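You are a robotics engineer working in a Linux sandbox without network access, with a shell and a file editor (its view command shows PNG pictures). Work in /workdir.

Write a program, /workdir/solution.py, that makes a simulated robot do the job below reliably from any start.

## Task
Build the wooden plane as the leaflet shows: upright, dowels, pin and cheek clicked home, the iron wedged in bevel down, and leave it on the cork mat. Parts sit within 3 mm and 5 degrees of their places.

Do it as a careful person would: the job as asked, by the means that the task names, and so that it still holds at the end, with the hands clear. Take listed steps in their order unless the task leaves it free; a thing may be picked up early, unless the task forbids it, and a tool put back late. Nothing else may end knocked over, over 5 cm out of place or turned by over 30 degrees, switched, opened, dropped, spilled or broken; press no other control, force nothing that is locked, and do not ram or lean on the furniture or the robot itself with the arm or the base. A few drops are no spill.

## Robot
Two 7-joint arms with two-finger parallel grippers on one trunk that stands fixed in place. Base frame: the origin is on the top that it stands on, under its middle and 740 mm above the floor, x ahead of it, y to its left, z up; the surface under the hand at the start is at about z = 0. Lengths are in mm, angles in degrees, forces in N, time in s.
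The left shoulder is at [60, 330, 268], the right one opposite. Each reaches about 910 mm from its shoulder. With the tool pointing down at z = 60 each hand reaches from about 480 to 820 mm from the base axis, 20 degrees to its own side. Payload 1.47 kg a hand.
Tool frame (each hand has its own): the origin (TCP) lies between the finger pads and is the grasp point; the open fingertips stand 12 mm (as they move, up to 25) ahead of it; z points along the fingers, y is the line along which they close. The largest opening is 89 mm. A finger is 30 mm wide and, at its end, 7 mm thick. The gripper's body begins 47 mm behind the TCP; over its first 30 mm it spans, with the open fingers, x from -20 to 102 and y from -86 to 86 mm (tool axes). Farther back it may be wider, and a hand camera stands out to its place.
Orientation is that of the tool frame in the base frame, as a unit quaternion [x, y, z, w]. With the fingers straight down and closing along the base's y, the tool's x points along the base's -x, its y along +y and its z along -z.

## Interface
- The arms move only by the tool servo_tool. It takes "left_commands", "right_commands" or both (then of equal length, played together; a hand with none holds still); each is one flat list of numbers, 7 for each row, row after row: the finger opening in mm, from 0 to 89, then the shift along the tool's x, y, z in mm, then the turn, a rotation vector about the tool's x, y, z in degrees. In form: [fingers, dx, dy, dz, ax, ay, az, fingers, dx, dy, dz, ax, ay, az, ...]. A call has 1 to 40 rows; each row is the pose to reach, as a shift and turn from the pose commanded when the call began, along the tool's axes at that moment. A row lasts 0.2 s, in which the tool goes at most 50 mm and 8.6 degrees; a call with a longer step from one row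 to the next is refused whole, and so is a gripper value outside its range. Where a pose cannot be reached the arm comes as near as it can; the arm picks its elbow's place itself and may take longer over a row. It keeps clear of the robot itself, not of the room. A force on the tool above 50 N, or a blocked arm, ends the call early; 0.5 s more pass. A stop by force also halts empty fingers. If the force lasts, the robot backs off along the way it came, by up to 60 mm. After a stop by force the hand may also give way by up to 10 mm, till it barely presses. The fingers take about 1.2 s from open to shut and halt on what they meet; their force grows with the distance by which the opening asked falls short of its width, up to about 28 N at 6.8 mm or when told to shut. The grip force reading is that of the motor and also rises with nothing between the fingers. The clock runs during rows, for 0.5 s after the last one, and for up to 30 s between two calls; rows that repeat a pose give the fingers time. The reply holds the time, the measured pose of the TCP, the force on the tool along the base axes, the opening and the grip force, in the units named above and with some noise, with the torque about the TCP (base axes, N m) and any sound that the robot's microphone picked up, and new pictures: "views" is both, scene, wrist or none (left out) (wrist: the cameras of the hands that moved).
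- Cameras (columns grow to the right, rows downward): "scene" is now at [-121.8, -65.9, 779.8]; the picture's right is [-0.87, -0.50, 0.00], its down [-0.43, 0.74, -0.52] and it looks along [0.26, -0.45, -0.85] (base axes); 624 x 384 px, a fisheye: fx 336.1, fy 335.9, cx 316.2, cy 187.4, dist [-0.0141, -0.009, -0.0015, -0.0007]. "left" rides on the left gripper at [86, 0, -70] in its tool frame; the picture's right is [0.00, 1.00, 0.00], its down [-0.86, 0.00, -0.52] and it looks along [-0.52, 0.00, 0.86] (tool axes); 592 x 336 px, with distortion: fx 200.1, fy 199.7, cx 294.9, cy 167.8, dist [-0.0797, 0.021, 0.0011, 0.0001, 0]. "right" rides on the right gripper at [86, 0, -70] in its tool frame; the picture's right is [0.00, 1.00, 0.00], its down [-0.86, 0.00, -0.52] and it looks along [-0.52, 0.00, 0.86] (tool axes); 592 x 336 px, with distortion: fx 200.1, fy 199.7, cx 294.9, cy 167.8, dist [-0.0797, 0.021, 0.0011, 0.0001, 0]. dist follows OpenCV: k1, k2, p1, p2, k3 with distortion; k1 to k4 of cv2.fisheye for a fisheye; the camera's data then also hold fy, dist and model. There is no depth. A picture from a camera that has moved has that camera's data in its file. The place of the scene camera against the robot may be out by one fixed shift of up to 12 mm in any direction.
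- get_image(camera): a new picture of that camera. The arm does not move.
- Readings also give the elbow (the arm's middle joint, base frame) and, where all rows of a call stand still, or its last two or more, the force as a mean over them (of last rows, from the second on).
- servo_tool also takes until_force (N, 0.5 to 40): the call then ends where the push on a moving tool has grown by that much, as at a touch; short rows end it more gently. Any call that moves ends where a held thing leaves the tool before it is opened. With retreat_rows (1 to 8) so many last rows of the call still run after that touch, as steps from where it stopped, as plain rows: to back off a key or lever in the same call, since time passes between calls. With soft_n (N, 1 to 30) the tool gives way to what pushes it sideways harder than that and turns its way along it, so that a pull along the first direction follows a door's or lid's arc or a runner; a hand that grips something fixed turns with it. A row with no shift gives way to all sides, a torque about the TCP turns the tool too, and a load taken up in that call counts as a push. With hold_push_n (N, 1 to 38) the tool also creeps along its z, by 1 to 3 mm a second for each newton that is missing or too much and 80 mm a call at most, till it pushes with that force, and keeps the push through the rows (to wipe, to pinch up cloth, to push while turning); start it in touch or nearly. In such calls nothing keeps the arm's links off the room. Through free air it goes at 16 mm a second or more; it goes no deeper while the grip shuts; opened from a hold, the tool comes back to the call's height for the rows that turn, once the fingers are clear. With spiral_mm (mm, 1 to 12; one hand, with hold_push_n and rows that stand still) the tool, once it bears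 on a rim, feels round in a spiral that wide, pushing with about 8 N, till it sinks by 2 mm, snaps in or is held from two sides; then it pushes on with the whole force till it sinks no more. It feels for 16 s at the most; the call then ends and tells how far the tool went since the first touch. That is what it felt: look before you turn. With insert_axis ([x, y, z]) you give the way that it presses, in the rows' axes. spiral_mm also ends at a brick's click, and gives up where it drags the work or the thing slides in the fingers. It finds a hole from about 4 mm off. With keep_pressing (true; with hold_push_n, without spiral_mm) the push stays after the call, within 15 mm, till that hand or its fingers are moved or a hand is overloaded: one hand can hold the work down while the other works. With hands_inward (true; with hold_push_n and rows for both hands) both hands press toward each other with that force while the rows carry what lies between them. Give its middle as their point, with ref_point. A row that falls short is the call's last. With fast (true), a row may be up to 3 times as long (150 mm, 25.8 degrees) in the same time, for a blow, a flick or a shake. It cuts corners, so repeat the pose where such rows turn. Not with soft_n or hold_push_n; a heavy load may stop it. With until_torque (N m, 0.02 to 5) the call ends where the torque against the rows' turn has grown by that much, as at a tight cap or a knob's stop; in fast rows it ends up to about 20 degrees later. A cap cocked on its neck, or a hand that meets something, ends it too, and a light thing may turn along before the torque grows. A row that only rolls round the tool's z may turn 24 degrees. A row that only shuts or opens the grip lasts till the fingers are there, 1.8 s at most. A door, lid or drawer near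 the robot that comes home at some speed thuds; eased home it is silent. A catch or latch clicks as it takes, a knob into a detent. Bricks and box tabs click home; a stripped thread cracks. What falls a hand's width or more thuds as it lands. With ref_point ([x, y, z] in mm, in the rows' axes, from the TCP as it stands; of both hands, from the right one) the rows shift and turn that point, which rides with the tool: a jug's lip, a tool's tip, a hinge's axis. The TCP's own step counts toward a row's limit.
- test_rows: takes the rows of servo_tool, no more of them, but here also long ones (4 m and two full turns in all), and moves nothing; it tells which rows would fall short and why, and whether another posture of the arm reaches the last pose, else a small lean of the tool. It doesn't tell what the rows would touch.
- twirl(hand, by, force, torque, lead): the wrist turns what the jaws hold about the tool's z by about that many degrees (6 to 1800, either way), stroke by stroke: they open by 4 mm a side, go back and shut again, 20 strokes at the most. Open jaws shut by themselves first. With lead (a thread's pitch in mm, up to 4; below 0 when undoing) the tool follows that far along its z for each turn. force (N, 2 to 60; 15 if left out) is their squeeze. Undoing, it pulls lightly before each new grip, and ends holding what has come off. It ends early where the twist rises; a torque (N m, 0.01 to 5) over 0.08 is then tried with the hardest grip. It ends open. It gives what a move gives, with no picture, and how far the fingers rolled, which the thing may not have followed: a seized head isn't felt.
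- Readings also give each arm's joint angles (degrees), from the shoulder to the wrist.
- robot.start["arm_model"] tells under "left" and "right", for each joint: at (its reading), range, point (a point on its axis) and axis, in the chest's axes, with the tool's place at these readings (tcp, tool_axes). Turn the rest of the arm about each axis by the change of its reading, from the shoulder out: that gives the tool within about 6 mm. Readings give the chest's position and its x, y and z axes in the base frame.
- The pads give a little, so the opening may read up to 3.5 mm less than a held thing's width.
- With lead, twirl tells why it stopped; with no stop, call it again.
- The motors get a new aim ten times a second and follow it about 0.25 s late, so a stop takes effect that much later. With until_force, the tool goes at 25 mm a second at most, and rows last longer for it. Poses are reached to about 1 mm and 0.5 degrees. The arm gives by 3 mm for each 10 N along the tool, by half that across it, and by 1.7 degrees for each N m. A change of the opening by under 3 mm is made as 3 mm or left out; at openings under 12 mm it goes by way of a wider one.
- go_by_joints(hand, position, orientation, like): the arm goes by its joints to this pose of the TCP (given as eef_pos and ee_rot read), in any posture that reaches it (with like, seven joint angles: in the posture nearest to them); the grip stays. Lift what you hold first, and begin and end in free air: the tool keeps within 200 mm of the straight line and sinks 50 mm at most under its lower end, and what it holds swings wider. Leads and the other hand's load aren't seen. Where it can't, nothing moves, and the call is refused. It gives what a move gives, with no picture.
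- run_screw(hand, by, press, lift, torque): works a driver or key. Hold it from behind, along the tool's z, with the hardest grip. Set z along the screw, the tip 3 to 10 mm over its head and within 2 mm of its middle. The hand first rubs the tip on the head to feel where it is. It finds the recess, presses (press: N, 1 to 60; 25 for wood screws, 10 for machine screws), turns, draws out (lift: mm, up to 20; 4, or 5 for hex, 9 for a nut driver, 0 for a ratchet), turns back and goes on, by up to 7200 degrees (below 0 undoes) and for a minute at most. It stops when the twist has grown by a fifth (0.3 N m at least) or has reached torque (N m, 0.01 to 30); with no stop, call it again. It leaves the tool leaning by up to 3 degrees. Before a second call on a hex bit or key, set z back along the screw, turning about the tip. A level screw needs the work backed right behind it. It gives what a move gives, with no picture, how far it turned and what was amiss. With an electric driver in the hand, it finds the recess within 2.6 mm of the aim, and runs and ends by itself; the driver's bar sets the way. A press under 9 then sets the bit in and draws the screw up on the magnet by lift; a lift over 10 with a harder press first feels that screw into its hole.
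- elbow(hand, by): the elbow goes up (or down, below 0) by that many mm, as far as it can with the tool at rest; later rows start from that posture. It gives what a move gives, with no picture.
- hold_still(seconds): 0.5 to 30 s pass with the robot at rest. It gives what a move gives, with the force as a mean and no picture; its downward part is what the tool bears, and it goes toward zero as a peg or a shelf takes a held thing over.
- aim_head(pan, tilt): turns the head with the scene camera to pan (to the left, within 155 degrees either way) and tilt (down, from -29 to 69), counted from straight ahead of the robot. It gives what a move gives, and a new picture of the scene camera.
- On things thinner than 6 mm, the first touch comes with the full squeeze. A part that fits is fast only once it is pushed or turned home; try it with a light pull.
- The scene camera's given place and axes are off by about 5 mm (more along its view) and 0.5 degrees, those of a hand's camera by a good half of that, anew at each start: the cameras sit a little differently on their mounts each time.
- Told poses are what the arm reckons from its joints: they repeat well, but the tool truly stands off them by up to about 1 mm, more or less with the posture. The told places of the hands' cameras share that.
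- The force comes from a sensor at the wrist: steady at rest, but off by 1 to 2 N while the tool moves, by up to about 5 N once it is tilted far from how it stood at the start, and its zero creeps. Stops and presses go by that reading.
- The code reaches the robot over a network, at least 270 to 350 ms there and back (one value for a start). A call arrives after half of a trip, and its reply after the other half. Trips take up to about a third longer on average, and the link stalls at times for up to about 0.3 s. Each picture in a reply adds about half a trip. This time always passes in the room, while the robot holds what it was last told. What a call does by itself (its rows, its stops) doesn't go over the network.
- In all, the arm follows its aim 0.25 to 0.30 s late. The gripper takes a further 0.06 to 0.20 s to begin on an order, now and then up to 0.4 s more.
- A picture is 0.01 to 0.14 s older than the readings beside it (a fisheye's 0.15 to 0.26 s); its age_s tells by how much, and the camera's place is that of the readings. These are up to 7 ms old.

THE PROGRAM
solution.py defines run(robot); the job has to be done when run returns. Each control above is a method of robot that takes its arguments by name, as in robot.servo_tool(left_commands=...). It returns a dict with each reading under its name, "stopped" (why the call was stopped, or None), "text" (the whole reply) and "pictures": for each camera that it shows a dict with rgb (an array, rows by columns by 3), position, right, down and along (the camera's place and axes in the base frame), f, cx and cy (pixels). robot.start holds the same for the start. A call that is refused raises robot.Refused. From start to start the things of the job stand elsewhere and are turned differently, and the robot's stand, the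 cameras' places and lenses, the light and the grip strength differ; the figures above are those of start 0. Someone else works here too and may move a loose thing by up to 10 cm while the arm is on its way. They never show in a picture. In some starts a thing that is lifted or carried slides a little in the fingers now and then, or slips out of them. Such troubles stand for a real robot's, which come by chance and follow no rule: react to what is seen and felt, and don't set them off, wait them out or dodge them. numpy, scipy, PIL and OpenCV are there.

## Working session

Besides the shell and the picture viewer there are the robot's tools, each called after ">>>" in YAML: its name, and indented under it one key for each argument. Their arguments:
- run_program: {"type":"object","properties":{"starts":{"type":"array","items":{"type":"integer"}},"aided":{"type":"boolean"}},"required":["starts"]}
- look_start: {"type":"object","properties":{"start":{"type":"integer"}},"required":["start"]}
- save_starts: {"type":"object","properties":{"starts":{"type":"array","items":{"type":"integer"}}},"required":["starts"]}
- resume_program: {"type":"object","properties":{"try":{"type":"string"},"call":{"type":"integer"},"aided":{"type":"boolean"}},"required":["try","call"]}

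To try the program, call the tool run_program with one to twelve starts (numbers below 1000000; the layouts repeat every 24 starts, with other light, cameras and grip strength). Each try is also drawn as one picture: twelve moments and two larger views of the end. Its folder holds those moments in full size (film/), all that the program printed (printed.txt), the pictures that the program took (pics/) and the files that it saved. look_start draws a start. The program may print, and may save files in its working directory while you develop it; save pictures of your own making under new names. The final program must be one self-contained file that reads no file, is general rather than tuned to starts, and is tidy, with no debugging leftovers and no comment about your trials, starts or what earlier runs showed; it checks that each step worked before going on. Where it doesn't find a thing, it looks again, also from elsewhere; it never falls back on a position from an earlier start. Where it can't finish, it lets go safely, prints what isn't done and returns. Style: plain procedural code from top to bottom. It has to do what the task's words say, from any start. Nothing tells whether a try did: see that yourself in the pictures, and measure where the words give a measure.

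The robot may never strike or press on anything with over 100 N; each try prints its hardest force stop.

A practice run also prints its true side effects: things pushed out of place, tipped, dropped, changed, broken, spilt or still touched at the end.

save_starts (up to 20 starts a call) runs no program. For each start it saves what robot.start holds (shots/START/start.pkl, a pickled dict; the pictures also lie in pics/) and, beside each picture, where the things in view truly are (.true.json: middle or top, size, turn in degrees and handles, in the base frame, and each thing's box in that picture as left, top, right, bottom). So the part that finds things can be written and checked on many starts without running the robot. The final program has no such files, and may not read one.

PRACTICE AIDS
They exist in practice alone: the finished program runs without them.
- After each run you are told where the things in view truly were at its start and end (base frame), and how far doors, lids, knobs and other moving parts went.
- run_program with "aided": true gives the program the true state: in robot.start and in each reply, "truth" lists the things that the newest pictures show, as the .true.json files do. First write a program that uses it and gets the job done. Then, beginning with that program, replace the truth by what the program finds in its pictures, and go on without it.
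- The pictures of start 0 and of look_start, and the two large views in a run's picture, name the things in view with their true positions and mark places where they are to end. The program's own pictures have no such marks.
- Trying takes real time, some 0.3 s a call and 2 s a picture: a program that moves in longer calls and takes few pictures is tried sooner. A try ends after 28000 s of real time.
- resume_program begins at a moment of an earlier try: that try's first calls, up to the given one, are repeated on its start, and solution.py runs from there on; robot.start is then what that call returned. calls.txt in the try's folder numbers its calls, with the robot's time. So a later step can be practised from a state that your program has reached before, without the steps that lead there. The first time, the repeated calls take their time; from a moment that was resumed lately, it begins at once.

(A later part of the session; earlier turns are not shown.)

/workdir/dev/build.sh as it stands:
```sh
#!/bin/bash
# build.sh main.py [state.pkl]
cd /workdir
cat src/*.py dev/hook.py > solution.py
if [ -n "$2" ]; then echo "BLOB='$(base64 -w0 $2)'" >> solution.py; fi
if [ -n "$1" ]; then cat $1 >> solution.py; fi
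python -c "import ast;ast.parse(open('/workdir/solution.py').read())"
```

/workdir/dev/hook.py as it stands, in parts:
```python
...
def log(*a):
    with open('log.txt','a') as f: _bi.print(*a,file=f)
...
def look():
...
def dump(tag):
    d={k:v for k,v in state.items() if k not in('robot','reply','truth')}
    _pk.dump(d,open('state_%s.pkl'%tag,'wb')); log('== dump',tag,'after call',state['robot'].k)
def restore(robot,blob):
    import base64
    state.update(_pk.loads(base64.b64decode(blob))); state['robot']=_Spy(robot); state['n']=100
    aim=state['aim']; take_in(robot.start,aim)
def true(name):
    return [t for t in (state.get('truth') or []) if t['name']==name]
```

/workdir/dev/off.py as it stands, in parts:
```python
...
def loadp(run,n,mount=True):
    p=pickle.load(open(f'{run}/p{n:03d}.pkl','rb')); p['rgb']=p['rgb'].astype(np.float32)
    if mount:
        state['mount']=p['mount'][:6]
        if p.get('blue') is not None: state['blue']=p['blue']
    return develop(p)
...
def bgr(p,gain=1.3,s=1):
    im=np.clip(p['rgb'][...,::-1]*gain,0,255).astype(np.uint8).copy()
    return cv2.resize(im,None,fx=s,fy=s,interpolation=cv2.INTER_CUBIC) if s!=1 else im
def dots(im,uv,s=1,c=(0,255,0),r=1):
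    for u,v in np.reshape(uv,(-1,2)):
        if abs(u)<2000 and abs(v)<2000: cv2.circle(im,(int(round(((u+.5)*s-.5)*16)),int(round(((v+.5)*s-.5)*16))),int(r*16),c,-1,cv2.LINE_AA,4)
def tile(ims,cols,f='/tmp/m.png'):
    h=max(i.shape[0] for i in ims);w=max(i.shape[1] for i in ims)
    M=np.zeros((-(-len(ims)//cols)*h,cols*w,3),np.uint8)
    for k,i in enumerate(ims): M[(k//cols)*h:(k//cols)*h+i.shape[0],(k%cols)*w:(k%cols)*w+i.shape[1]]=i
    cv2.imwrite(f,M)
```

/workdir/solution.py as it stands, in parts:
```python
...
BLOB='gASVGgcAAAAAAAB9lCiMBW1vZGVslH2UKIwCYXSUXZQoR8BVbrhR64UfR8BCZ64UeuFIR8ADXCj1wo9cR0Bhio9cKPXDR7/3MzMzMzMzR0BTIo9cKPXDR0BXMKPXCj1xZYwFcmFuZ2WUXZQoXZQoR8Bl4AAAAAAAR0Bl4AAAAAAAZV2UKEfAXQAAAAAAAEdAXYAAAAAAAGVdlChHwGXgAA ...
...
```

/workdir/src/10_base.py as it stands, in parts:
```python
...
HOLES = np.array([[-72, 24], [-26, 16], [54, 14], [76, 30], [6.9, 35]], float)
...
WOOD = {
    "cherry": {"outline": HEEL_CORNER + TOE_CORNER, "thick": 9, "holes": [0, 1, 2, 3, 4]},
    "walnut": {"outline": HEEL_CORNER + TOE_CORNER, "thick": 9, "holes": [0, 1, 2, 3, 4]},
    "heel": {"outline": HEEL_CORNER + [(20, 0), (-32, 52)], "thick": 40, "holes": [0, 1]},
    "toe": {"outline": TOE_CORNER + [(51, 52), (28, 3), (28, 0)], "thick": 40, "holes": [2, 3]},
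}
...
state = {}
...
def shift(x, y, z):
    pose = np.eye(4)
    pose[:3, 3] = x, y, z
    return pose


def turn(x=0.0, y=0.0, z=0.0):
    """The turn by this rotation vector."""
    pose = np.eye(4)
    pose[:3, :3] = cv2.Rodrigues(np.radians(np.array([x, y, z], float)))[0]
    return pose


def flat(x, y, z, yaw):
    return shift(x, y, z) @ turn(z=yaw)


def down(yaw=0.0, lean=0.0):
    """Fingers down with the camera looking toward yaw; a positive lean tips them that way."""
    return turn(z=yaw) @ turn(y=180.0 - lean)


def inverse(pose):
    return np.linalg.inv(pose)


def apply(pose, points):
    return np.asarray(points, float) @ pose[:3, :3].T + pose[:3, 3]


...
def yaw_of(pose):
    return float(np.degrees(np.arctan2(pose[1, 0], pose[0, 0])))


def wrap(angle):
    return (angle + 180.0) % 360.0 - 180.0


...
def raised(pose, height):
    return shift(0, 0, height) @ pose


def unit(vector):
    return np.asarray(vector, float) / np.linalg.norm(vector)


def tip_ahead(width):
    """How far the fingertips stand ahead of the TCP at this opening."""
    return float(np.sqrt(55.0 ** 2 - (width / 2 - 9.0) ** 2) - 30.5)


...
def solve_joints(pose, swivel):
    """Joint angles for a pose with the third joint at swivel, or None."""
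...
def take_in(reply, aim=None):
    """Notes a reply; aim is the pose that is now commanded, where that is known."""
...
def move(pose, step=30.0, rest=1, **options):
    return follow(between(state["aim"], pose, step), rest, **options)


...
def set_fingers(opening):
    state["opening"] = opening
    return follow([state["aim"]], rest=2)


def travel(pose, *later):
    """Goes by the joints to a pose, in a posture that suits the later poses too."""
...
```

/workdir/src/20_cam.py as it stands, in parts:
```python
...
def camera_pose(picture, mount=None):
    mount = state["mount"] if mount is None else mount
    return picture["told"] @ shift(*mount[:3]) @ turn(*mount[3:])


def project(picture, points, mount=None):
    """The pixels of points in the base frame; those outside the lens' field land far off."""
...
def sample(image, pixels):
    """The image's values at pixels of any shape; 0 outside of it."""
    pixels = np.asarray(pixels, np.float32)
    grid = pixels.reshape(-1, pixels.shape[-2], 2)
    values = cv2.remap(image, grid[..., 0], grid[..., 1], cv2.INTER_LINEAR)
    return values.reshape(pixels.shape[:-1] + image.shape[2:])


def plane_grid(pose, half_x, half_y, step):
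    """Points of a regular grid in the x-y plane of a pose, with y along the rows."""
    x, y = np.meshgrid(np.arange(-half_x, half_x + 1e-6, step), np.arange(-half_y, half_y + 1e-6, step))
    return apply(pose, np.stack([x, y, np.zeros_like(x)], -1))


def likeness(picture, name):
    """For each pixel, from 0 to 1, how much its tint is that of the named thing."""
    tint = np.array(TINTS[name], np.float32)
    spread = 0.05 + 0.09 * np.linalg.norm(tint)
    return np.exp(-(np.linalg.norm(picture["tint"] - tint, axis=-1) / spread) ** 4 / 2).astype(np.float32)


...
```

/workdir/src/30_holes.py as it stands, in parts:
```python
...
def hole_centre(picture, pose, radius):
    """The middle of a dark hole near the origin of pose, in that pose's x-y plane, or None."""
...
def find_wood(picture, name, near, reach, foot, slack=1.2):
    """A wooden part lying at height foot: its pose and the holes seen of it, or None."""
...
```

>>> resume_program:
  try: "011_start2"
  call: 44
  aided: true

```text
start 2: the program crashed; ended at 171 s after 47 calls; force stops 0; side effects: wp dowel1 is still touched; picture: runs/013_start2/film.png
truly, at the start (base frame, mm): cork mat top [165.0, -330.0, 4.0], turned -90.0 degrees; cherry plane cheek middle [210.0, -329.0, 9.0], turned -94.0 degrees; heel block middle [191.0, -115.0, 20.0], turned -82.0 degrees; toe block middle [53.0, -147.0, 20.0], turned -92.0 degrees; thick plane iron middle [255.0, -586.0, 18.0], turned -90.0 degrees; plane wedge middle [185.0, -586.0, 21.0], turned -90.0 degrees; plane dowel middle [288.0, -26.0, 36.0], turned -97.0 degrees; plane dowel middle [284.0, -59.0, 36.0], turned -97.0 degrees; plane dowel middle [275.0, -127.0, 36.0], turned -97.0 degrees; plane dowel middle [270.0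, -160.0, 36.0], turned -97.0 degrees; brass cross pin middle [279.0, -93.0, 36.0], turned -97.0 degrees; walnut plane cheek middle [73.0, -600.0, 5.0], turned -80.0 degrees; ribbed rest middle [220.0, -586.0, 8.0], turned -90.0 degrees; dowel block middle [279.0, -93.0, 12.0], turned -97.0 degrees; wooden plane leaflet middle [508.0, -321.0, 133.0], turned -94.0 degrees; raised panel middle [225.0, 108.0, 9.0], turned -90.0 degrees
truly, at the end (base frame, mm): cork mat top [165.0, -330.0, 4.0], turned -90.0 degrees; cherry plane cheek middle [260.0, -331.0, 9.0], turned -90.0 degrees; heel block middle [191.0, -115.0, 20.0], turned -82.0 degrees; toe block middle [53.0, -147.0, 20.0], turned -92.0 degrees; thick plane iron middle [255.0, -586.0, 18.0], turned -90.0 degrees; plane dowel middle [288.0, -26.0, 36.0], turned -97.0 degrees; plane dowel middle [283.0, -60.0, 85.0], turned -97.0 degrees; plane dowel middle [248.0, -384.0, 36.0], turned -85.0 degrees; plane dowel middle [264.0, -407.0, 35.0], turned -91.0 degrees; brass cross pin middle [279.0, -93.0, 36.0], turned -97.0 degrees; walnut plane cheek middle [73.0, -600.0, 5.0], turned -80.0 degrees; dowel block middle [279.0, -93.0, 12.0], turned -97.0 degrees; raised panel middle [225.0, 108.0, 9.0], turned -90.0 degrees; turned door knob middle [65.0, 86.0, 32.0], turned -90.0 degrees; raised panel middle [225.0, 200.0, 9.0], turned -90.0 degrees; peg block middle [65.0, 145.0, 13.0], turned -90.0 degrees
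Traceback (most recent call last):
  File "solution.py", line 490, in run
    travel(raised(H,60),H); move(raised(H,15),rest=3); p=look()
    ~~~~~~^^^^^^^^^^^^^^^^
  File "solution.py", line 223, in travel
    reply = state["robot"].go_by_joints(
  File "solution.py", line 456, in call
    try: r=fn(**kw)
           ~~^^^^^^
Refused: it found no way there; nothing moved
```

```bash
cd /workdir && grep -v -e look -e set_fingers -e travel runs/013_start2/log.txt | cut -c1-220
```

```text
3 move  t93 [270.8, -160.8, 96.5] F [0.0, -0.3, 0.3] w 30.5 q 38 -27 0 166 0 40 -44  
4 move {'until_force': 8} t96 [270.7, -160.9, 61.1] F [0.1, -0.2, 0.1] w 30.5 q 38 -19 0 168 0 31 -44  
6 move  t101 [270.8, -160.5, 111.1] F [0.1, -0.3, -0.1] w 8.1 q 38 -29 0 165 0 44 -44  
8 move  t106 [261.5, -405.8, 81.1] F [-0.2, -0.2, 0.2] w 8.1 q -45 -45 34 176 32 49 -132  
hole [ 261.88 -406.01   13.  ] [ 261.8  -405.55   13.  ]
10 move  t109 [262.4, -405.9, 70.3] F [-0.1, -0.2, 0.3] w 8.1 q -45 -42 35 176 33 45 -132  
12  {'hold_push_n': 6} t112 [262.5, -406.4, 61.3] F [-3.4, 0.7, 10.0] w 8.1 q -43 -38 33 177 31 40 -130  
13  {'hold_push_n': 10} t114 [263.0, -406.2, 61.3] F [-2.7, -0.3, 9.3] w 8.1 q -43 -38 33 177 32 40 -130  
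14  {'hold_push_n': 14} t116 [263.5, -406.4, 61.2] F [-2.6, 1.1, 13.5] w 8.1 q -43 -38 33 177 31 40 -130  
15  {'hold_push_n': 18} t118 [264.0, -406.7, 58.5] F [-2.5, -0.2, 14.5] w 8.1 q -43 -37 34 177 32 39 -130  {'heard': 'snap'}
18 move  t123 [259.4, -405.4, 120.5] F [-0.1, -0.3, 0.3] w 24.9 q -44 -53 28 172 25 59 -130  
22 move  t130 [275.2, -127.0, 96.7] F [-0.2, -0.2, 0.1] w 29.7 q 42 -21 0 161 0 39 -40  
23 move {'until_force': 8} t133 [275.5, -126.5, 61.2] F [-0.2, -0.4, 0.1] w 29.7 q 42 -13 1 163 0 30 -40  
25 move  t137 [275.0, -126.9, 111.8] F [-0.2, -0.5, 0.0] w 8.1 q 42 -23 1 160 0 42 -40  
27 move  t143 [245.9, -383.3, 81.4] F [-0.2, -0.3, 0.2] w 8.1 q -31 -52 24 180 25 51 -122  
hole [ 246.86 -384.94   13.  ] [ 245.85 -383.51   13.  ]
29 move  t145 [247.0, -384.4, 73.5] F [-0.2, -0.4, 0.2] w 8.1 q -30 -49 23 181 24 48 -121  
31  {'hold_push_n': 6} t147 [246.9, -384.2, 72.3] F [-0.2, -0.4, 0.0] w 8.1 q -30 -48 24 181 24 47 -121  
32  {'hold_push_n': 10} t148 [247.0, -384.3, 71.6] F [-0.2, -0.5, 0.0] w 8.1 q -31 -48 24 181 25 47 -121  
33  {'hold_push_n': 14} t149 [247.1, -384.3, 71.7] F [-0.1, -0.5, 0.0] w 8.1 q -31 -48 24 181 25 47 -121  
34  {'hold_push_n': 18} t150 [247.1, -384.3, 71.7] F [-0.1, -0.5, 0.0] w 8.1 q -31 -48 24 181 25 47 -121  
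35  {'hold_push_n': 24} t152 [247.1, -384.3, 71.7] F [-0.2, -0.5, 0.0] w 8.1 q -31 -48 24 181 25 47 -121  
36  {'hold_push_n': 30} t153 [247.1, -384.3, 71.7] F [-0.2, -0.6, 0.0] w 8.1 q -31 -48 24 181 25 47 -121  
39 move  t157 [247.4, -385.5, 126.9] F [-0.2, -0.5, 0.0] w 24.9 q -34 -60 21 175 20 64 -122  
43 move  t164 [283.2, -59.7, 96.3] F [-0.1, -0.3, 0.1] w 29.7 q 49 -9 0 151 0 37 -32  
44 move {'until_force': 8} t166 [283.6, -59.1, 61.5] F [-0.2, -0.5, 0.0] w 29.7 q 49 -3 0 153 0 30 -32  
46 move  t171 [283.6, -59.3, 110.9] F [-0.3, -0.6, 0.0] w 8.1 q 49 -11 1 150 0 41 -32  
47 go_by_joints REFUSED it found no way there; nothing moved
```

```bash
cd /workdir && cat > /tmp/k.py <<'E'
exec(open('/workdir/dev/off.py').read())
print(state['model']['range'])
S=flat(236,-330,4,-90)
for name,(x,y,z) in dict(h1=(-72,24,56),h2=(-26,16,56),pin=(6.9,35,56),h3=(54,14,56),h4=(76,30,56),heel=(-50,26,45),toe=(62,26,45),wal=(0,26,72)).items():
    out=[]
    for yaw,lean in ((0,0),(0,12),(0,20),(-20,12),(0,-12),(0,-20),(20,-12)):
        T=S@shift(x,y,z)@down(yaw,lean)
        a=[solve_joints(T,s) for s in (0,-40,-70)]
        out.append('/'.join('---' if q is None else '%d'%q[3] for q in a))
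    print('%5s'%name,*out,sep='  ')
E
python /tmp/k.py
```

```text
[[-175.0, 175.0], [-116.0, 118.0], [-175.0, 175.0], [-3.0, 181.0], [-175.0, 175.0], [-95.0, 178.0], [-175.0, 175.0]]
   h1  179/177/173  174/172/168  170/168/165  172/170/166  181/181/177  181/182/179  177/177/174
   h2  182/180/177  180/177/173  176/174/170  176/174/170  182/182/178  180/181/179  179/179/175
  pin  179/177/173  178/175/172  176/173/170  175/172/169  177/177/174  175/176/173  174/174/171
   h3  182/180/176  183/180/177  182/179/176  179/177/173  178/177/174  174/174/172  175/174/171
   h4  178/176/172  180/177/173  179/176/174  176/173/170  173/173/170  169/169/168  170/170/167
 heel  180/178/175  176/174/171  172/170/167  173/172/168  181/181/178  180/181/179  178/178/174
  toe  180/178/174  181/178/175  180/177/175  178/175/172  175/175/172  171/172/171  173/172/170
  wal  180/178/173  178/176/171  176/173/169  175/173/168  178/178/174  176/177/174  175/175/171
```

```bash
cd /workdir && cat > /tmp/main.py <<'E'

def run(robot):
    restore(robot,BLOB)
    C=state['at']['cherry']
    B=flat(279.3,-93,0,-97)
    for k,(bx,hole,off,lean) in enumerate(((68,3,0,-15),(34,2,0.8,-15),(-34,1,1.6,15),(-68,0,0,15),(0,4,0,15))):
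        tool=shift(0,0,8)@down(0,lean)
        G=B@shift(bx,0,55)@tool
        if k==0: travel(raised(G,90),G)
        else: move(raised(G,60))
        set_fingers(30); move(raised(G,45),rest=1); move(G,until_force=8,rest=2)
        set_fingers(0); move(raised(G,70),step=10); p=look()
        H=C@shift(*HOLES[hole],9+47)@tool
        move(raised(H,65)); log('elbow',state['reply']['right_elbow'])
        if abs(state['reply']['right_joint angles'][2])<30:
            take_in(state['robot'].elbow(hand='right',by=-50),state['aim']); log('elbow',state['reply']['right_elbow'])
        move(raised(H,15),rest=3); p=look()
        h=hole_centre(p,C@shift(*HOLES[hole],9),4.5); log('hole',h,apply(C,[*HOLES[hole],9]))
        if h is not None: H[:2,3]=h[:2]
        H=H@shift(0,off,0)
        move(raised(H,3),step=5,rest=3); look()
        move(raised(H,-9),step=1,until_force=10,rest=2)
        move(raised(H,-16),step=1,until_force=24,rest=2)
        look()
        set_fingers(25); move(raised(H,65),rest=2); look()
        log(true('plane dowel'),true('cherry plane cheek'))
    dump('b')
E
dev/build.sh /tmp/main.py runs/011_start2/state_a.pkl
```

```text
(no output)
```

>>> resume_program:
  try: "011_start2"
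  call: 44
  aided: true

```text
start 2: the program ran to its end; ended at 274 s after 94 calls; force stops 0; side effects: none; picture: runs/014_start2/film.png
truly, at the start (base frame, mm): cork mat top [165.0, -330.0, 4.0], turned -90.0 degrees; cherry plane cheek middle [210.0, -329.0, 9.0], turned -94.0 degrees; heel block middle [191.0, -115.0, 20.0], turned -82.0 degrees; toe block middle [53.0, -147.0, 20.0], turned -92.0 degrees; thick plane iron middle [255.0, -586.0, 18.0], turned -90.0 degrees; plane wedge middle [185.0, -586.0, 21.0], turned -90.0 degrees; plane dowel middle [288.0, -26.0, 36.0], turned -97.0 degrees; plane dowel middle [284.0, -59.0, 36.0], turned -97.0 degrees; plane dowel middle [275.0, -127.0, 36.0], turned -97.0 degrees; plane dowel middle [270.0, -160.0, 36.0], turned -97.0 degrees; brass cross pin middle [279.0, -93.0, 36.0], turned -97.0 degrees; walnut plane cheek middle [73.0, -600.0, 5.0], turned -80.0 degrees; ribbed rest middle [220.0, -586.0, 8.0], turned -90.0 degrees; dowel block middle [279.0, -93.0, 12.0], turned -97.0 degrees; wooden plane leaflet middle [508.0, -321.0, 133.0], turned -94.0 degrees; raised panel middle [225.0, 108.0, 9.0], turned -90.0 degrees
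truly, at the end (base frame, mm): cork mat top [165.0, -330.0, 4.0], turned -90.0 degrees; cherry plane cheek middle [265.0, -329.0, 9.0], turned -90.0 degrees; heel block middle [191.0, -115.0, 20.0], turned -82.0 degrees; toe block middle [53.0, -147.0, 20.0], turned -92.0 degrees; thick plane iron middle [255.0, -586.0, 18.0], turned -90.0 degrees; plane wedge middle [185.0, -586.0, 21.0], turned -90.0 degrees; plane dowel middle [263.0, -257.0, 35.0], turned -90.0 degrees; plane dowel middle [255.0, -303.0, 35.0], turned -90.0 degrees; plane dowel middle [252.0, -383.0, 35.0], turned -91.0 degrees; plane dowel middle [268.0, -405.0, 35.0], turned -91.0 degrees; brass cross pin middle [273.0, -336.0, 35.0], turned -90.0 degrees; walnut plane cheek middle [73.0, -600.0, 5.0], turned -80.0 degrees; wooden plane leaflet middle [508.0, -321.0, 133.0], turned -94.0 degrees; dowel block middle [280.0, -93.0, 12.0], turned -97.0 degrees; ribbed rest middle [220.0, -586.0, 8.0], turned -90.0 degrees; panelled door leaflet middle [479.0, 420.0, 133.0], turned -90.0 degrees
```

```bash
cd /workdir && grep -v -e look -e set_fingers -e "^\[" runs/014_start2/log.txt | cut -c1-200
```

```text
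1 travel  t90 [270.9, -160.5, 153.2] F [0.1, -0.2, 0.2] w 88.5 q -6 -54 37 166 49 64 -87  
3 move  t94 [271.0, -160.4, 108.1] F [0.0, -0.2, 0.2] w 30.5 q -6 -47 44 169 57 54 -91  
4 move {'until_force': 8} t98 [270.8, -160.6, 62.8] F [-0.1, -0.2, 0.2] w 30.5 q -1 -31 44 171 61 35 -94  
6 move  t103 [271.4, -160.8, 133.1] F [0.1, -0.3, 0.0] w 8.1 q 0 -48 34 168 48 56 -85  
8 move  t106 [261.8, -405.3, 132.7] F [-0.2, -0.2, 0.1] w 8.1 q -32 -40 0 167 13 62 -129  
elbow [-69.0, -249.2, 524.0]
9  {'by': -50} t108 [262.0, -405.4, 132.7] F [-0.1, -0.2, 0.1] w 8.1 q -76 -53 42 164 43 79 -156  
elbow [45.0, -116.9, 475.0]
10 move  t110 [262.1, -404.9, 83.1] F [0.1, -0.1, 0.1] w 8.1 q -77 -45 50 167 50 67 -158  
hole None [ 261.8  -405.55   13.  ]
12 move  t112 [261.7, -405.4, 70.8] F [0.0, -0.2, 0.2] w 8.1 q -77 -42 53 168 51 64 -159  
14 move {'until_force': 10} t116 [262.1, -405.9, 63.2] F [-0.4, 0.0, 2.0] w 8.1 q -78 -40 54 168 52 61 -159 stopped in row 13 : the force on the tool changed by as much as was as 
15 move {'until_force': 24} t120 [263.5, -407.0, 58.6] F [-5.1, 1.1, 21.8] w 8.1 q -76 -36 52 169 50 57 -158  {'heard': 'snap'}
18 move  t125 [259.7, -403.9, 125.5] F [0.1, -0.3, 0.0] w 24.9 q -73 -50 40 165 42 76 -155  
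20 move  t129 [275.3, -126.7, 123.6] F [0.0, -0.4, 0.1] w 24.9 q -28 -71 62 162 73 82 -98  
22 move  t132 [275.8, -127.4, 108.4] F [0.0, -0.2, 0.3] w 29.7 q -21 -58 61 164 71 67 -96  
23 move {'until_force': 8} t136 [275.2, -127.5, 63.9] F [-0.2, -0.3, 0.2] w 29.7 q -9 -30 58 167 67 37 -93  
25 move  t141 [275.4, -127.0, 133.1] F [0.0, -0.5, -0.1] w 8.1 q -6 -47 45 164 55 56 -85  
27 move  t144 [245.8, -384.0, 133.5] F [-0.1, -0.4, 0.0] w 8.1 q -34 -48 4 170 17 67 -129  
elbow [-91.2, -220.9, 500.0]
28  {'by': -50} t146 [246.2, -383.9, 133.6] F [-0.2, -0.5, 0.1] w 8.1 q -68 -58 37 168 41 81 -152  
elbow [6.8, -104.1, 455.2]
29 move  t148 [245.7, -383.6, 83.6] F [0.0, -0.5, 0.1] w 8.1 q -54 -44 30 174 38 61 -146  
hole None [ 245.85 -383.51   13.  ]
31 move  t151 [247.0, -383.8, 71.6] F [-0.2, -0.5, 0.2] w 8.1 q -54 -40 32 174 40 57 -147  
33 move {'until_force': 10} t154 [247.3, -383.7, 64.0] F [-0.3, -0.2, 1.5] w 8.1 q -53 -38 32 175 41 54 -147 stopped in row 12 : the force on the tool changed by as much as was as 
34 move {'until_force': 24} t158 [248.3, -385.3, 59.2] F [-5.2, 1.5, 21.8] w 8.1 q -54 -36 32 174 41 52 -147  {'heard': 'snap'}
37 move  t163 [244.2, -381.5, 125.3] F [-0.2, -0.4, 0.1] w 24.9 q -54 -52 25 170 33 72 -143  
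39 move  t167 [283.1, -59.5, 121.4] F [-0.3, -0.5, 0.0] w 24.9 q -37 -57 82 134 46 78 -68  
41 move  t170 [283.3, -59.3, 106.3] F [-0.4, -0.5, 0.2] w 29.7 q -37 -57 84 135 48 76 -69  
42 move {'until_force': 8} t173 [282.8, -59.4, 61.5] F [-0.2, -0.4, 0.1] w 29.7 q -40 -55 92 137 50 68 -68  
44 move  t178 [282.9, -59.8, 131.4] F [-0.5, -0.5, -0.1] w 8.1 q -35 -53 81 134 42 77 -66  
46 move  t182 [247.1, -303.9, 132.1] F [-0.4, -0.8, 0.0] w 8.1 q -18 -69 47 172 30 72 -97  
elbow [-178.0, -212.0, 403.0]
47 move  t184 [247.7, -304.3, 83.2] F [-0.3, -0.5, -0.1] w 8.1 q 1 -48 30 178 10 51 -75  
hole [ 249.3  -305.32   13.  ] [ 248.05 -303.52   13.  ]
49 move  t187 [250.4, -305.8, 70.3] F [-0.2, -0.4, 0.0] w 8.1 q 1 -43 28 179 7 46 -72  
51 move {'until_force': 10} t191 [251.4, -305.0, 61.4] F [-0.6, -0.9, 1.4] w 8.1 q 2 -39 26 179 3 43 -70 stopped in row 15 : the force on the tool changed by as much as was as 
52 move {'until_force': 24} t194 [252.3, -304.3, 58.8] F [-6.2, -2.6, 21.8] w 8.1 q 3 -37 24 179 1 42 -69  {'heard': 'snap'}
55 move  t199 [248.5, -306.0, 125.5] F [-0.3, -0.7, -0.1] w 24.9 q 6 -54 18 174 0 63 -72  
57 move  t203 [289.0, -25.5, 123.4] F [-0.4, -0.5, 0.0] w 24.9 q 4 3 52 131 -10 60 -19  
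59 move  t206 [288.7, -26.5, 108.3] F [-0.3, -0.4, 0.0] w 29.7 q 4 5 52 132 -12 58 -17  
60 move {'until_force': 8} t209 [288.0, -26.1, 62.7] F [-0.2, -0.6, 0.1] w 29.7 q 5 14 51 133 -22 53 -9  
62 move  t213 [288.4, -25.8, 133.2] F [-0.4, -0.5, -0.2] w 8.1 q 1 1 55 131 -8 62 -20  
64 move  t217 [256.0, -258.2, 132.8] F [-0.2, -0.5, -0.2] w 8.1 q 9 -47 25 168 5 62 -66  
elbow [-124.0, -336.0, 501.9]
65  {'by': -50} t218 [256.3, -257.9, 133.4] F [-0.3, -0.5, -0.2] w 8.1 q -1 -51 36 168 15 64 -75  
elbow [-143.0, -294.1, 483.0]
66 move  t220 [256.7, -258.4, 83.3] F [-0.3, -0.4, 0.0] w 8.1 q -1 -42 42 172 18 50 -72  
hole [ 259.94 -259.16   13.  ] [ 256.17 -257.54   13.  ]
68 move  t223 [260.4, -259.7, 71.2] F [-0.3, -0.4, -0.1] w 8.1 q -3 -38 43 173 17 46 -71  
70 move {'until_force': 10} t227 [261.2, -259.3, 63.1] F [-0.5, -0.6, 1.4] w 8.1 q -4 -36 45 173 17 43 -70 stopped in row 14 : the force on the tool changed by as much as was as 
71 move {'until_force': 24} t231 [261.7, -257.2, 58.7] F [-4.3, -1.3, 20.2] w 8.1 q -3 -32 42 173 13 41 -67  {'heard': 'snap'}
74 move  t237 [257.2, -261.3, 125.9] F [-0.4, -0.3, -0.1] w 24.9 q 1 -48 33 169 12 61 -72  
76 move  t240 [279.6, -92.1, 123.3] F [-0.4, -0.5, 0.1] w 24.9 q -10 -19 61 144 9 58 -41  
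78 move  t243 [279.8, -92.6, 108.1] F [-0.3, -0.4, 0.1] w 29.7 q -13 -17 64 145 8 55 -39  
79 move {'until_force': 8} t246 [279.6, -93.0, 63.6] F [-0.3, -0.5, 0.1] w 29.7 q -24 -3 76 147 -6 46 -26  
81 move  t251 [279.3, -92.8, 133.5] F [-0.3, -0.3, -0.4] w 10.1 q -10 -21 61 143 11 60 -43  
83 move  t254 [267.3, -337.0, 132.8] F [-0.2, -0.2, -0.2] w 10.1 q -8 -53 24 172 4 60 -85  
elbow [-143.0, -280.0, 479.9]
84  {'by': -50} t256 [267.6, -336.6, 133.0] F [-0.3, -0.4, -0.2] w 10.1 q -25 -63 44 171 26 65 -103  
elbow [-144.9, -190.0, 431.9]
85 move  t258 [267.9, -336.2, 82.7] F [-0.4, -0.4, -0.3] w 10.1 q -12 -45 33 177 11 46 -85  
hole [ 270.74 -337.11   13.  ] [ 266.97 -336.46   13.  ]
87 move  t261 [271.5, -336.4, 70.8] F [-0.4, -0.2, 0.0] w 10.1 q -12 -40 33 177 9 41 -83  
89 move {'until_force': 10} t265 [272.3, -336.5, 63.6] F [-0.6, -0.3, 1.3] w 10.1 q -11 -37 30 178 5 39 -80 stopped in row 13 : the force on the tool changed by as much as was as 
90 move {'until_force': 24} t268 [273.2, -335.8, 60.1] F [-4.7, -3.3, 23.0] w 10.1 q -9 -35 27 178 2 37 -78  {'heard': 'snap'}
93 move  t273 [267.4, -338.7, 124.4] F [-0.2, -0.4, 0.0] w 24.9 q -6 -51 21 173 1 58 -83  
== dump b after call 94
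```

```bash
cd /workdir && cat > src/40_outline.py <<'E'


# ---------------------------------------------------------------- things by their outlines

def prism(outline, low, high):
    return np.array([(x, y, z) for z in (low, high) for x, y in outline], float)


def rectangle(half_x, half_y):
    return [(-half_x, -half_y), (half_x, -half_y), (half_x, half_y), (-half_x, half_y)]


def rod(x, y, radius, low, high):
    angles = np.radians(np.arange(0, 360, 22.5))
    return prism(np.c_[x + radius * np.cos(angles), y + radius * np.sin(angles)], low, high)


def silhouette(picture, corners, pose):
    """Points along the outline that a convex solid shows, and their outward directions in the picture."""
    local = apply(inverse(camera_pose(picture)) @ pose, corners)
    rays = local[:, :2] / np.maximum(local[:, 2:], 1.0)
    hull = corners[cv2.convexHull(rays.astype(np.float32), returnPoints=False)[:, 0]]
    points, ahead = [], []
    for start, end in zip(hull, np.roll(hull, -1, 0)):
        count = int(np.ceil(np.linalg.norm(end - start) / 2.5))
        points += [start + (end - start) * (k + 0.5) / count for k in range(count)]
        ahead += [unit(end - start)] * count
    points = np.array(points)
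    along = project(picture, apply(pose, points + ahead)) - project(picture, apply(pose, points))
    along /= np.linalg.norm(along, axis=1, keepdims=True) + 1e-9
    return points, np.c_[along[:, 1], -along[:, 0]]


def edges_near(picture, alike, pixels, normals, reach):
    """Where along each normal the thing's tint ends, in pixels, and whether it clearly does."""
    steps = np.arange(-reach - 4, reach + 4.1, 0.5)
    lines = pixels[:, None] + steps[:, None] * normals[:, None]
    tint, colour = sample(alike, lines), sample(picture["rgb"], lines)
    places = np.arange(8, len(steps) - 8)
    fall = tint[:, places[:, None] - [3, 4, 5, 6]].mean(2) - tint[:, places[:, None] + [3, 4, 5, 6]].mean(2)
    best = places[(fall - 0.01 * np.abs(steps[places])).argmax(1)]
    rows, window = np.arange(len(pixels))[:, None], best[:, None] + np.arange(-4, 5)
    slope = np.square(colour[rows, window + 1] - colour[rows, window - 1]).sum(2) ** 2 + 1e-6
    clear = sample(picture["clear"], lines)[rows, window].min(1) > 0.9
    return (slope * steps[window]).sum(1) / slope.sum(1), clear & (fall.max(1) > 0.5), clear


def slid(values):
    return flat(values[0], values[1], 0, values[2])


def fit_outline(picture, solids, pose, moved=slid, count=3):
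    """Moves a pose till its solids, as (name, corners), lie on what is seen; also gives the share that fits."""
    alike = {name: likeness(picture, name) for name, _ in solids}
    for reach in (7, 4, 2, 2):
        found, in_view = [], 0
        for name, corners in solids:
            points, normals = silhouette(picture, corners, pose)
            pixels = project(picture, apply(pose, points))
            offsets, good, clear = edges_near(picture, alike[name], pixels, normals, reach)
            found.append(np.c_[points, normals, (pixels * normals).sum(1) + offsets][good])
            in_view += clear.sum()
        found = np.vstack(found)
        if len(found) < 10:
            return pose, 0.0

        def misses(values):
            pixels = project(picture, apply(pose @ moved(values), found[:, :3]))
            return np.r_[(pixels * found[:, 3:5]).sum(1) - found[:, 5], 0.05 * values]

        fit = least_squares(misses, np.zeros(count), loss="cauchy", f_scale=reach / 4)
        pose = pose @ moved(fit.x)
    return pose, float(np.sum(np.abs(fit.fun[:-count]) < 1) / in_view)


def places_for(picture, name, outline, height, near, reach, count=3):
    """The flat poses, at height 0, in which an outline at that height best covers its tint."""
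    step, outline = 3.0, np.array(outline, float)
    size = int(np.linalg.norm(outline, axis=1).max() / step) + 4
    grid = plane_grid(shift(near[0], near[1], height), reach + size * step, reach + size * step, step)
    pixels = project(picture, grid)
    view = sample(picture["clear"], pixels) * (2 * sample(likeness(picture, name), pixels) - 1)
    yaws, scores = np.arange(-180, 180, 4.0), []
    for yaw in yaws:
        inside = np.zeros((2 * size + 1, 2 * size + 1), np.uint8)
        corners = apply(turn(z=yaw), np.c_[outline, np.zeros(len(outline))])[:, :2] / step + size
        cv2.fillConvexPoly(inside, np.round(corners * 16).astype(np.int32), 1, shift=4)
        rim = cv2.dilate(inside, np.ones((7, 7), np.uint8)) - inside
        scores.append(cv2.matchTemplate(view, (inside / inside.sum() - 0.5 * rim / rim.sum()).astype(np.float32),
                                        cv2.TM_CCORR))
    scores, poses = np.array(scores), []
    for _ in range(count):
        k, row, column = np.unravel_index(scores.argmax(), scores.shape)
        if scores[k, row, column] > 0.3:
            poses.append(flat(*grid[row + size, column + size, :2], 0, yaws[k]))
        scores[np.abs(wrap(yaws - yaws[k])) < 25, max(row - 8, 0):row + 9, max(column - 8, 0):column + 9] = -1
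    return poses
E
cat > /tmp/t.py <<'E'
exec(open('/workdir/dev/off.py').read())
import time
def draw(p,solids,pose,im,s=2,c=(0,255,0)):
    for n,v in solids:
        pts,nr=silhouette(p,v,pose); dots(im,project(p,apply(pose,pts)),s,c,0.8)
ims=[]
run='runs/014_start2'
cherry=[('cherry',prism(WOOD['cherry']['outline'],0,9))]
rods=[('dowel',rod(*HOLES[k],4,9,58)) for k in range(4)]+[('pin',rod(*HOLES[4],5,9,58))]
for n,have in ((105,[3]),(110,[3,2]),(115,[3,2,1]),(120,[3,2,1,0]),(125,[3,2,1,0,4])):
    p=loadp(run,n); t=time.time()
    tr=[x for x in p['truth'] if x['name'].startswith('cherry')]
    a,f=fit_outline(p,cherry,flat(232,-329.5,4,-90)); b,g=fit_outline(p,[rods[k] for k in have],a)
    print(n,a[:2,3],'%.2f %.2f'%(yaw_of(a),f),b[:2,3],'%.2f %.2f'%(yaw_of(b),g),[(x['centre'],x['yaw']) for x in tr],hole_centre(p,a@shift(*HOLES[4],9),4.5),apply(a,[*HOLES[4],9]),'%.2f'%(time.time()-t))
    im=bgr(p,s=2); draw(p,cherry+[rods[k] for k in have],a,im); ims.append(im[:,300:900])
p=loadp('runs/011_start2',9); t=time.time()
B=[('block',prism(rectangle(82,22),0,24))]
im=bgr(p,s=2)
for q in places_for(p,'block',rectangle(82,22),24,(260,-90),130):
    a,f=fit_outline(p,B,q); print(q[:2,3],yaw_of(q),a[:2,3],yaw_of(a),f); draw(p,B,a,im)
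print(time.time()-t)
ims.append(im[:,300:900])
tile(ims,3)
E
python /tmp/t.py
```

```text
105 [ 233.32 -331.19] -90.14 0.82 [ 230.38 -331.53] -88.01 0.98 [([260.0, -331.0, 9.0], -90.0)] [ 268.05 -337.44   13.  ] [ 268.3  -338.18   13.  ] 0.11
110 [ 233.85 -330.11] -90.21 0.82 [ 234.02 -330.57] -90.22 0.97 [([261.0, -331.0, 9.0], -90.0)] [ 268.65 -337.26   13.  ] [ 268.83 -337.14   13.  ] 0.09
115 [ 235.16 -330.75] -90.75 0.78 [ 235.26 -330.41] -90.60 0.79 [([262.0, -330.0, 9.0], -91.0)] [ 270.07 -337.76   13.  ] [ 270.07 -338.11   13.  ] 0.11
120 [ 235.75 -330.1 ] -91.07 0.59 [ 235.88 -329.85] -90.83 0.80 [([263.0, -330.0, 9.0], -91.0)] [ 270.61 -336.92   13.  ] [ 270.62 -337.65   13.  ] 0.12
125 [ 237.94 -329.61] -90.31 0.79 [ 237.9  -329.31] -90.45 0.76 [([265.0, -329.0, 9.0], -90.0)] None [ 272.9 -336.7   13. ] 0.12
[280. -94.] -96.00000000000001 [278.02 -93.95] -97.49333395406941 0.776595744680851
[280. -94.] 84.0 [278.02 -93.95] 82.50667033725318 0.776595744680851
[ 277. -121.] -96.00000000000001 [ 274.99 -117.  ] -97.78518143351782 0.526595744680851
0.20940613746643066
```

View /tmp/m.png

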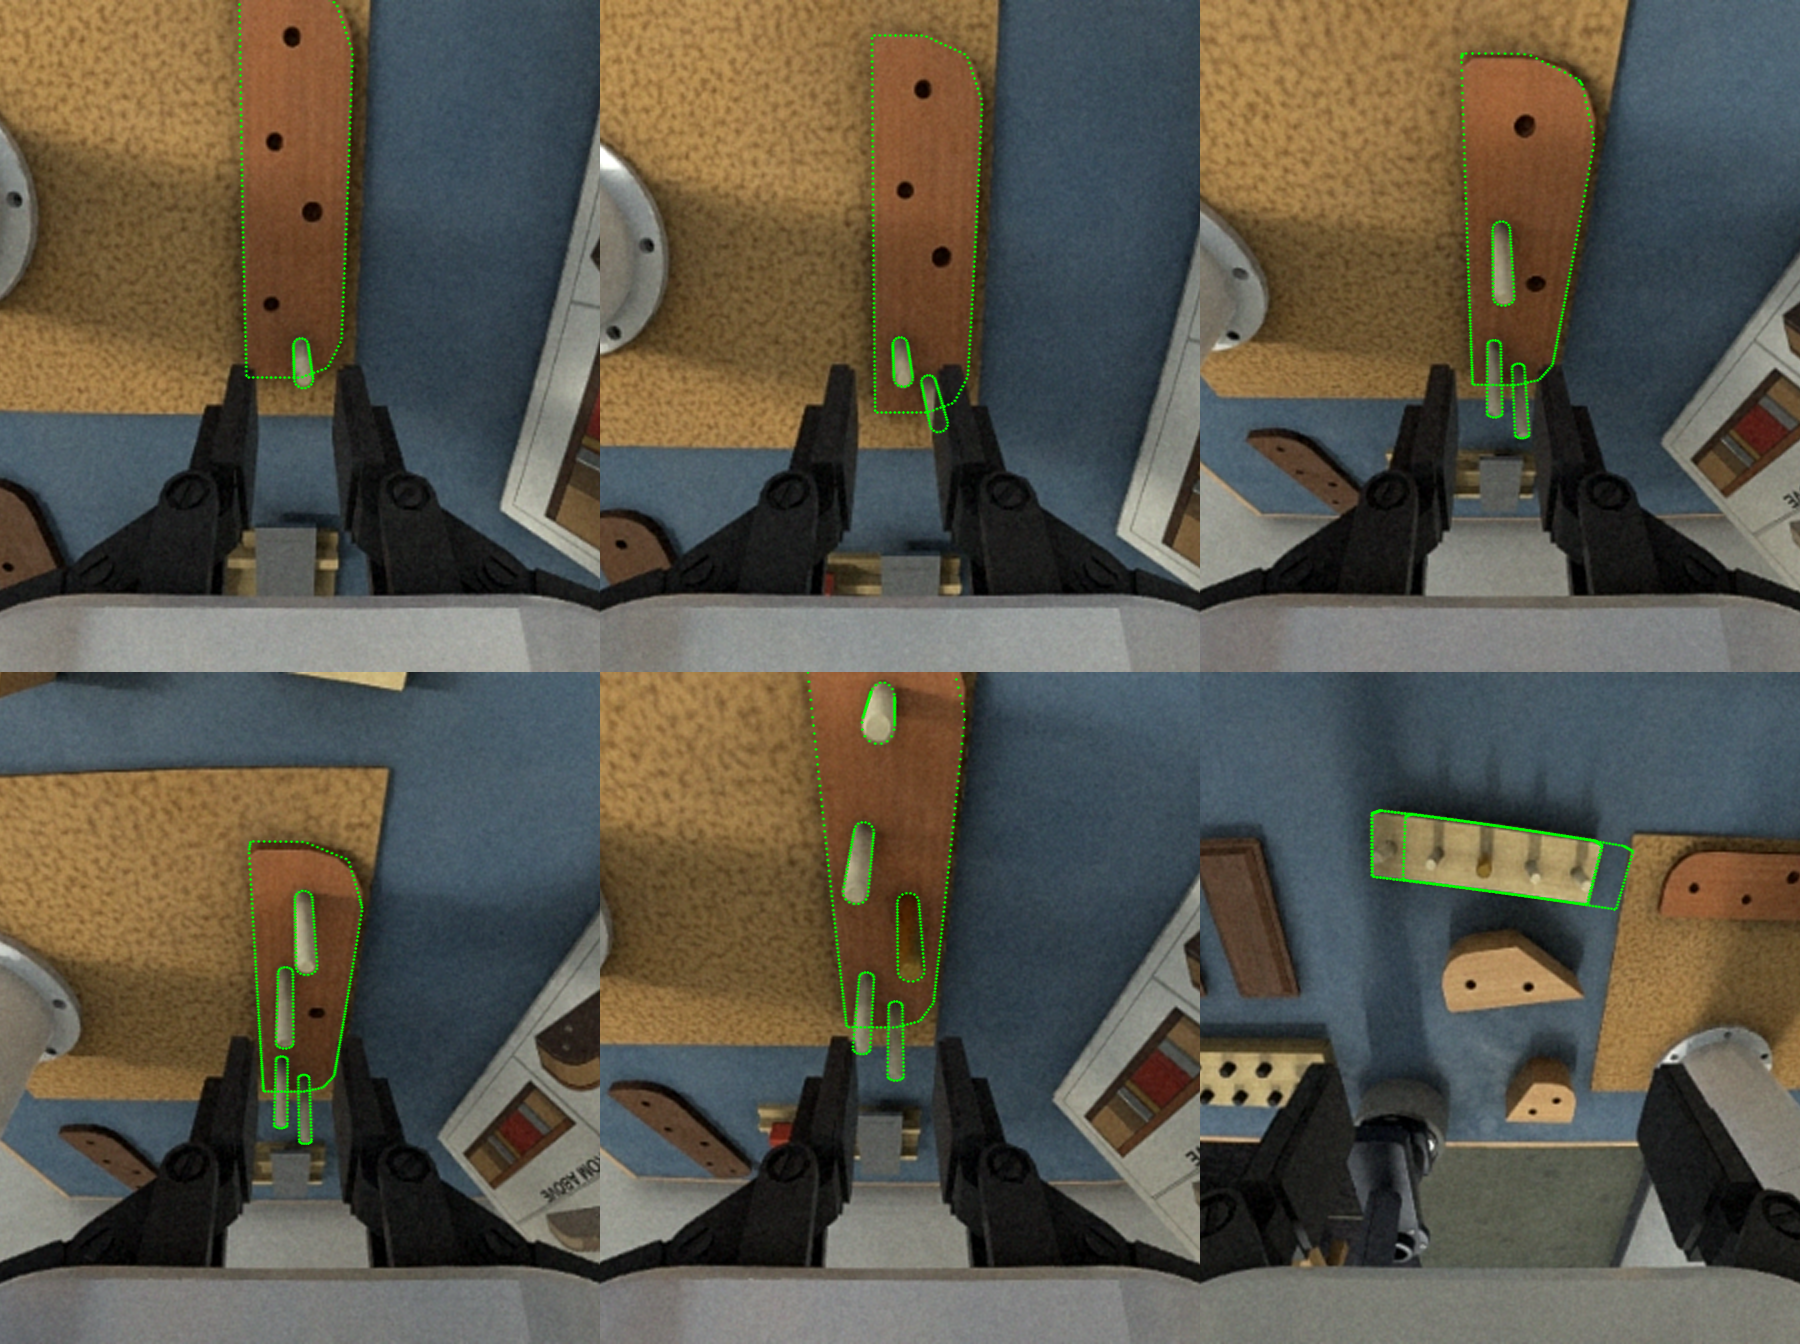

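```bash
cd /workdir && tail -2 runs/014_start2/calls.txt; cat > /tmp/main.py <<'E'

def grip(x,height,back,lean,width=52):
    T=shift(x,26,height)@down(180*back,lean)
    low=tip_ahead(width)*np.cos(np.radians(lean))+15*abs(np.sin(np.radians(lean)))
    return raised(T,low)
cherry=[('cherry',prism(WOOD['cherry']['outline'],0,9))]
rods=[('dowel',rod(*HOLES[k],4,9,58)) for k in range(4)]+[('pin',rod(*HOLES[4],5,9,58))]
def run(robot):
    restore(robot,BLOB)
    C=flat(238,-329.5,4,-90.4)
    solids=cherry+rods
    for name,guess,g,foot in (('heel',flat(191,-115,0,-82)@shift(37.5,-26,0),grip(-50,10,0,15),9),('toe',flat(53,-147,0,-92)@shift(-61.5,-26,0),grip(62,10,0,10),9),('walnut',flat(73,-600,0,-80)@shift(0,-26,0),grip(20,1.5,1,20),49)):
        set_fingers(89)
        move(raised(state['aim'],60))
        V=C@shift(20,26,140)@down(0); travel(V); move(V,rest=2); p=look(); C,f=fit_outline(p,solids,C); log('base',C[:2,3],yaw_of(C),f)
        G=guess@g
        travel(raised(G,110),G); move(raised(G,100),rest=2); p=look()
        f=find_wood(p,name,apply(guess,[0,26,0]),130,0); P=f[0]; log(name,P[:2,3],yaw_of(P),len(f[1]))
        G=P@g; set_fingers(68); move(raised(G,45)); move(G,step=5,until_force=8,rest=2); set_fingers(40)
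        held=inverse(state['tool'])@P
        move(raised(G,100),step=15)
        T=raised(C,foot)
        H=T@inverse(held)
        if name=='walnut': travel(raised(H,60),H)
        top=49+12-foot+9 if name!='walnut' else 20
        move(raised(H,top+15)); move(raised(H,top),rest=3); p=look()
        now=state['tool']@held
        f=find_wood(p,name,apply(now,[0,26,0]),110,now[2,3])
        if f: log('in hand',(inverse(now)@f[0])[:2,3],yaw_of(inverse(now)@f[0]),len(f[1])); held=inverse(state['tool'])@f[0]
        else: log('not seen in hand')
        H=T@inverse(held)
        move(raised(H,top-9),step=5,rest=3); look()
        move(raised(H,top-22),step=1,until_force=8,rest=2)
        if name=='walnut': move(raised(H,-9),step=1,until_force=26,rest=2)
        else: move(raised(H,-4),step=3,until_force=8,rest=2)
        log('end',state['tool'][2,3]-H[2,3]); look()
        set_fingers(68); move(raised(H,70),rest=2); look()
        solids=[(name,prism(WOOD[name]['outline'],foot,foot+WOOD[name]['thick']))]+solids
        log([(t['name'],t['centre'],t['yaw'],t['tilt']) for t in state['truth'] if t['name'] in('heel block','toe block','walnut plane cheek','cherry plane cheek')])
    state['at']['cherry']=C
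    dump('c')
E
dev/build.sh /tmp/main.py runs/014_start2/state_b.pkl
```

```text
137 273.4 s servo_tool
138 273.9 s get_image
```

>>> resume_program:
  try: "014_start2"
  call: 138
  aided: true

```text
start 2: the program crashed; ended at 348 s after 45 calls; force stops 0; side effects: wp toe is still touched; picture: runs/015_start2/film.png
truly, at the start (base frame, mm): cork mat top [165.0, -330.0, 4.0], turned -90.0 degrees; cherry plane cheek middle [210.0, -329.0, 9.0], turned -94.0 degrees; heel block middle [191.0, -115.0, 20.0], turned -82.0 degrees; toe block middle [53.0, -147.0, 20.0], turned -92.0 degrees; thick plane iron middle [255.0, -586.0, 18.0], turned -90.0 degrees; plane wedge middle [185.0, -586.0, 21.0], turned -90.0 degrees; plane dowel middle [288.0, -26.0, 36.0], turned -97.0 degrees; plane dowel middle [284.0, -59.0, 36.0], turned -97.0 degrees; plane dowel middle [275.0, -127.0, 36.0], turned -97.0 degrees; plane dowel middle [270.0, -160.0, 36.0], turned -97.0 degrees; brass cross pin middle [279.0, -93.0, 36.0], turned -97.0 degrees; walnut plane cheek middle [73.0, -600.0, 5.0], turned -80.0 degrees; ribbed rest middle [220.0, -586.0, 8.0], turned -90.0 degrees; dowel block middle [279.0, -93.0, 12.0], turned -97.0 degrees; wooden plane leaflet middle [508.0, -321.0, 133.0], turned -94.0 degrees; raised panel middle [225.0, 108.0, 9.0], turned -90.0 degrees
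truly, at the end (base frame, mm): cork mat top [165.0, -330.0, 4.0], turned -90.0 degrees; cherry plane cheek middle [264.0, -328.0, 9.0], turned -90.0 degrees; heel block middle [344.0, -299.0, 20.0], turned -93.0 degrees; toe block middle [159.0, -270.0, 114.0], turned -90.0 degrees; thick plane iron middle [255.0, -586.0, 18.0], turned -90.0 degrees; plane wedge middle [185.0, -586.0, 21.0], turned -90.0 degrees; plane dowel middle [261.0, -256.0, 35.0], turned -89.0 degrees; plane dowel middle [254.0, -302.0, 35.0], turned -89.0 degrees; plane dowel middle [252.0, -382.0, 35.0], turned -90.0 degrees; plane dowel middle [268.0, -404.0, 35.0], turned -90.0 degrees; brass cross pin middle [273.0, -335.0, 35.0], turned -89.0 degrees; walnut plane cheek middle [73.0, -600.0, 5.0], turned -80.0 degrees; dowel block middle [280.0, -93.0, 12.0], turned -97.0 degrees; ribbed rest middle [220.0, -586.0, 8.0], turned -90.0 degrees; wooden plane leaflet middle [508.0, -321.0, 133.0], turned -94.0 degrees; turned door knob middle [65.0, 86.0, 32.0], turned -90.0 degrees
Traceback (most recent call last):
  File "solution.py", line 608, in run
    move(raised(H,top-22),step=1,until_force=8,rest=2)
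    ~~~~^^^^^^^^^^^^^^^^^^^^^^^^^^^^^^^^^^^^^^^^^^^^^^
  File "solution.py", line 202, in move
    return follow(between(state["aim"], pose, step), rest, **options)
  File "solution.py", line 195, in follow
    reply = state["robot"].servo_tool(right_commands=rows, **options)
  File "solution.py", line 553, in call
    try: r=fn(**kw)
           ~~^^^^^^
Refused: row 1 steps farther than a row can; nothing moved
```

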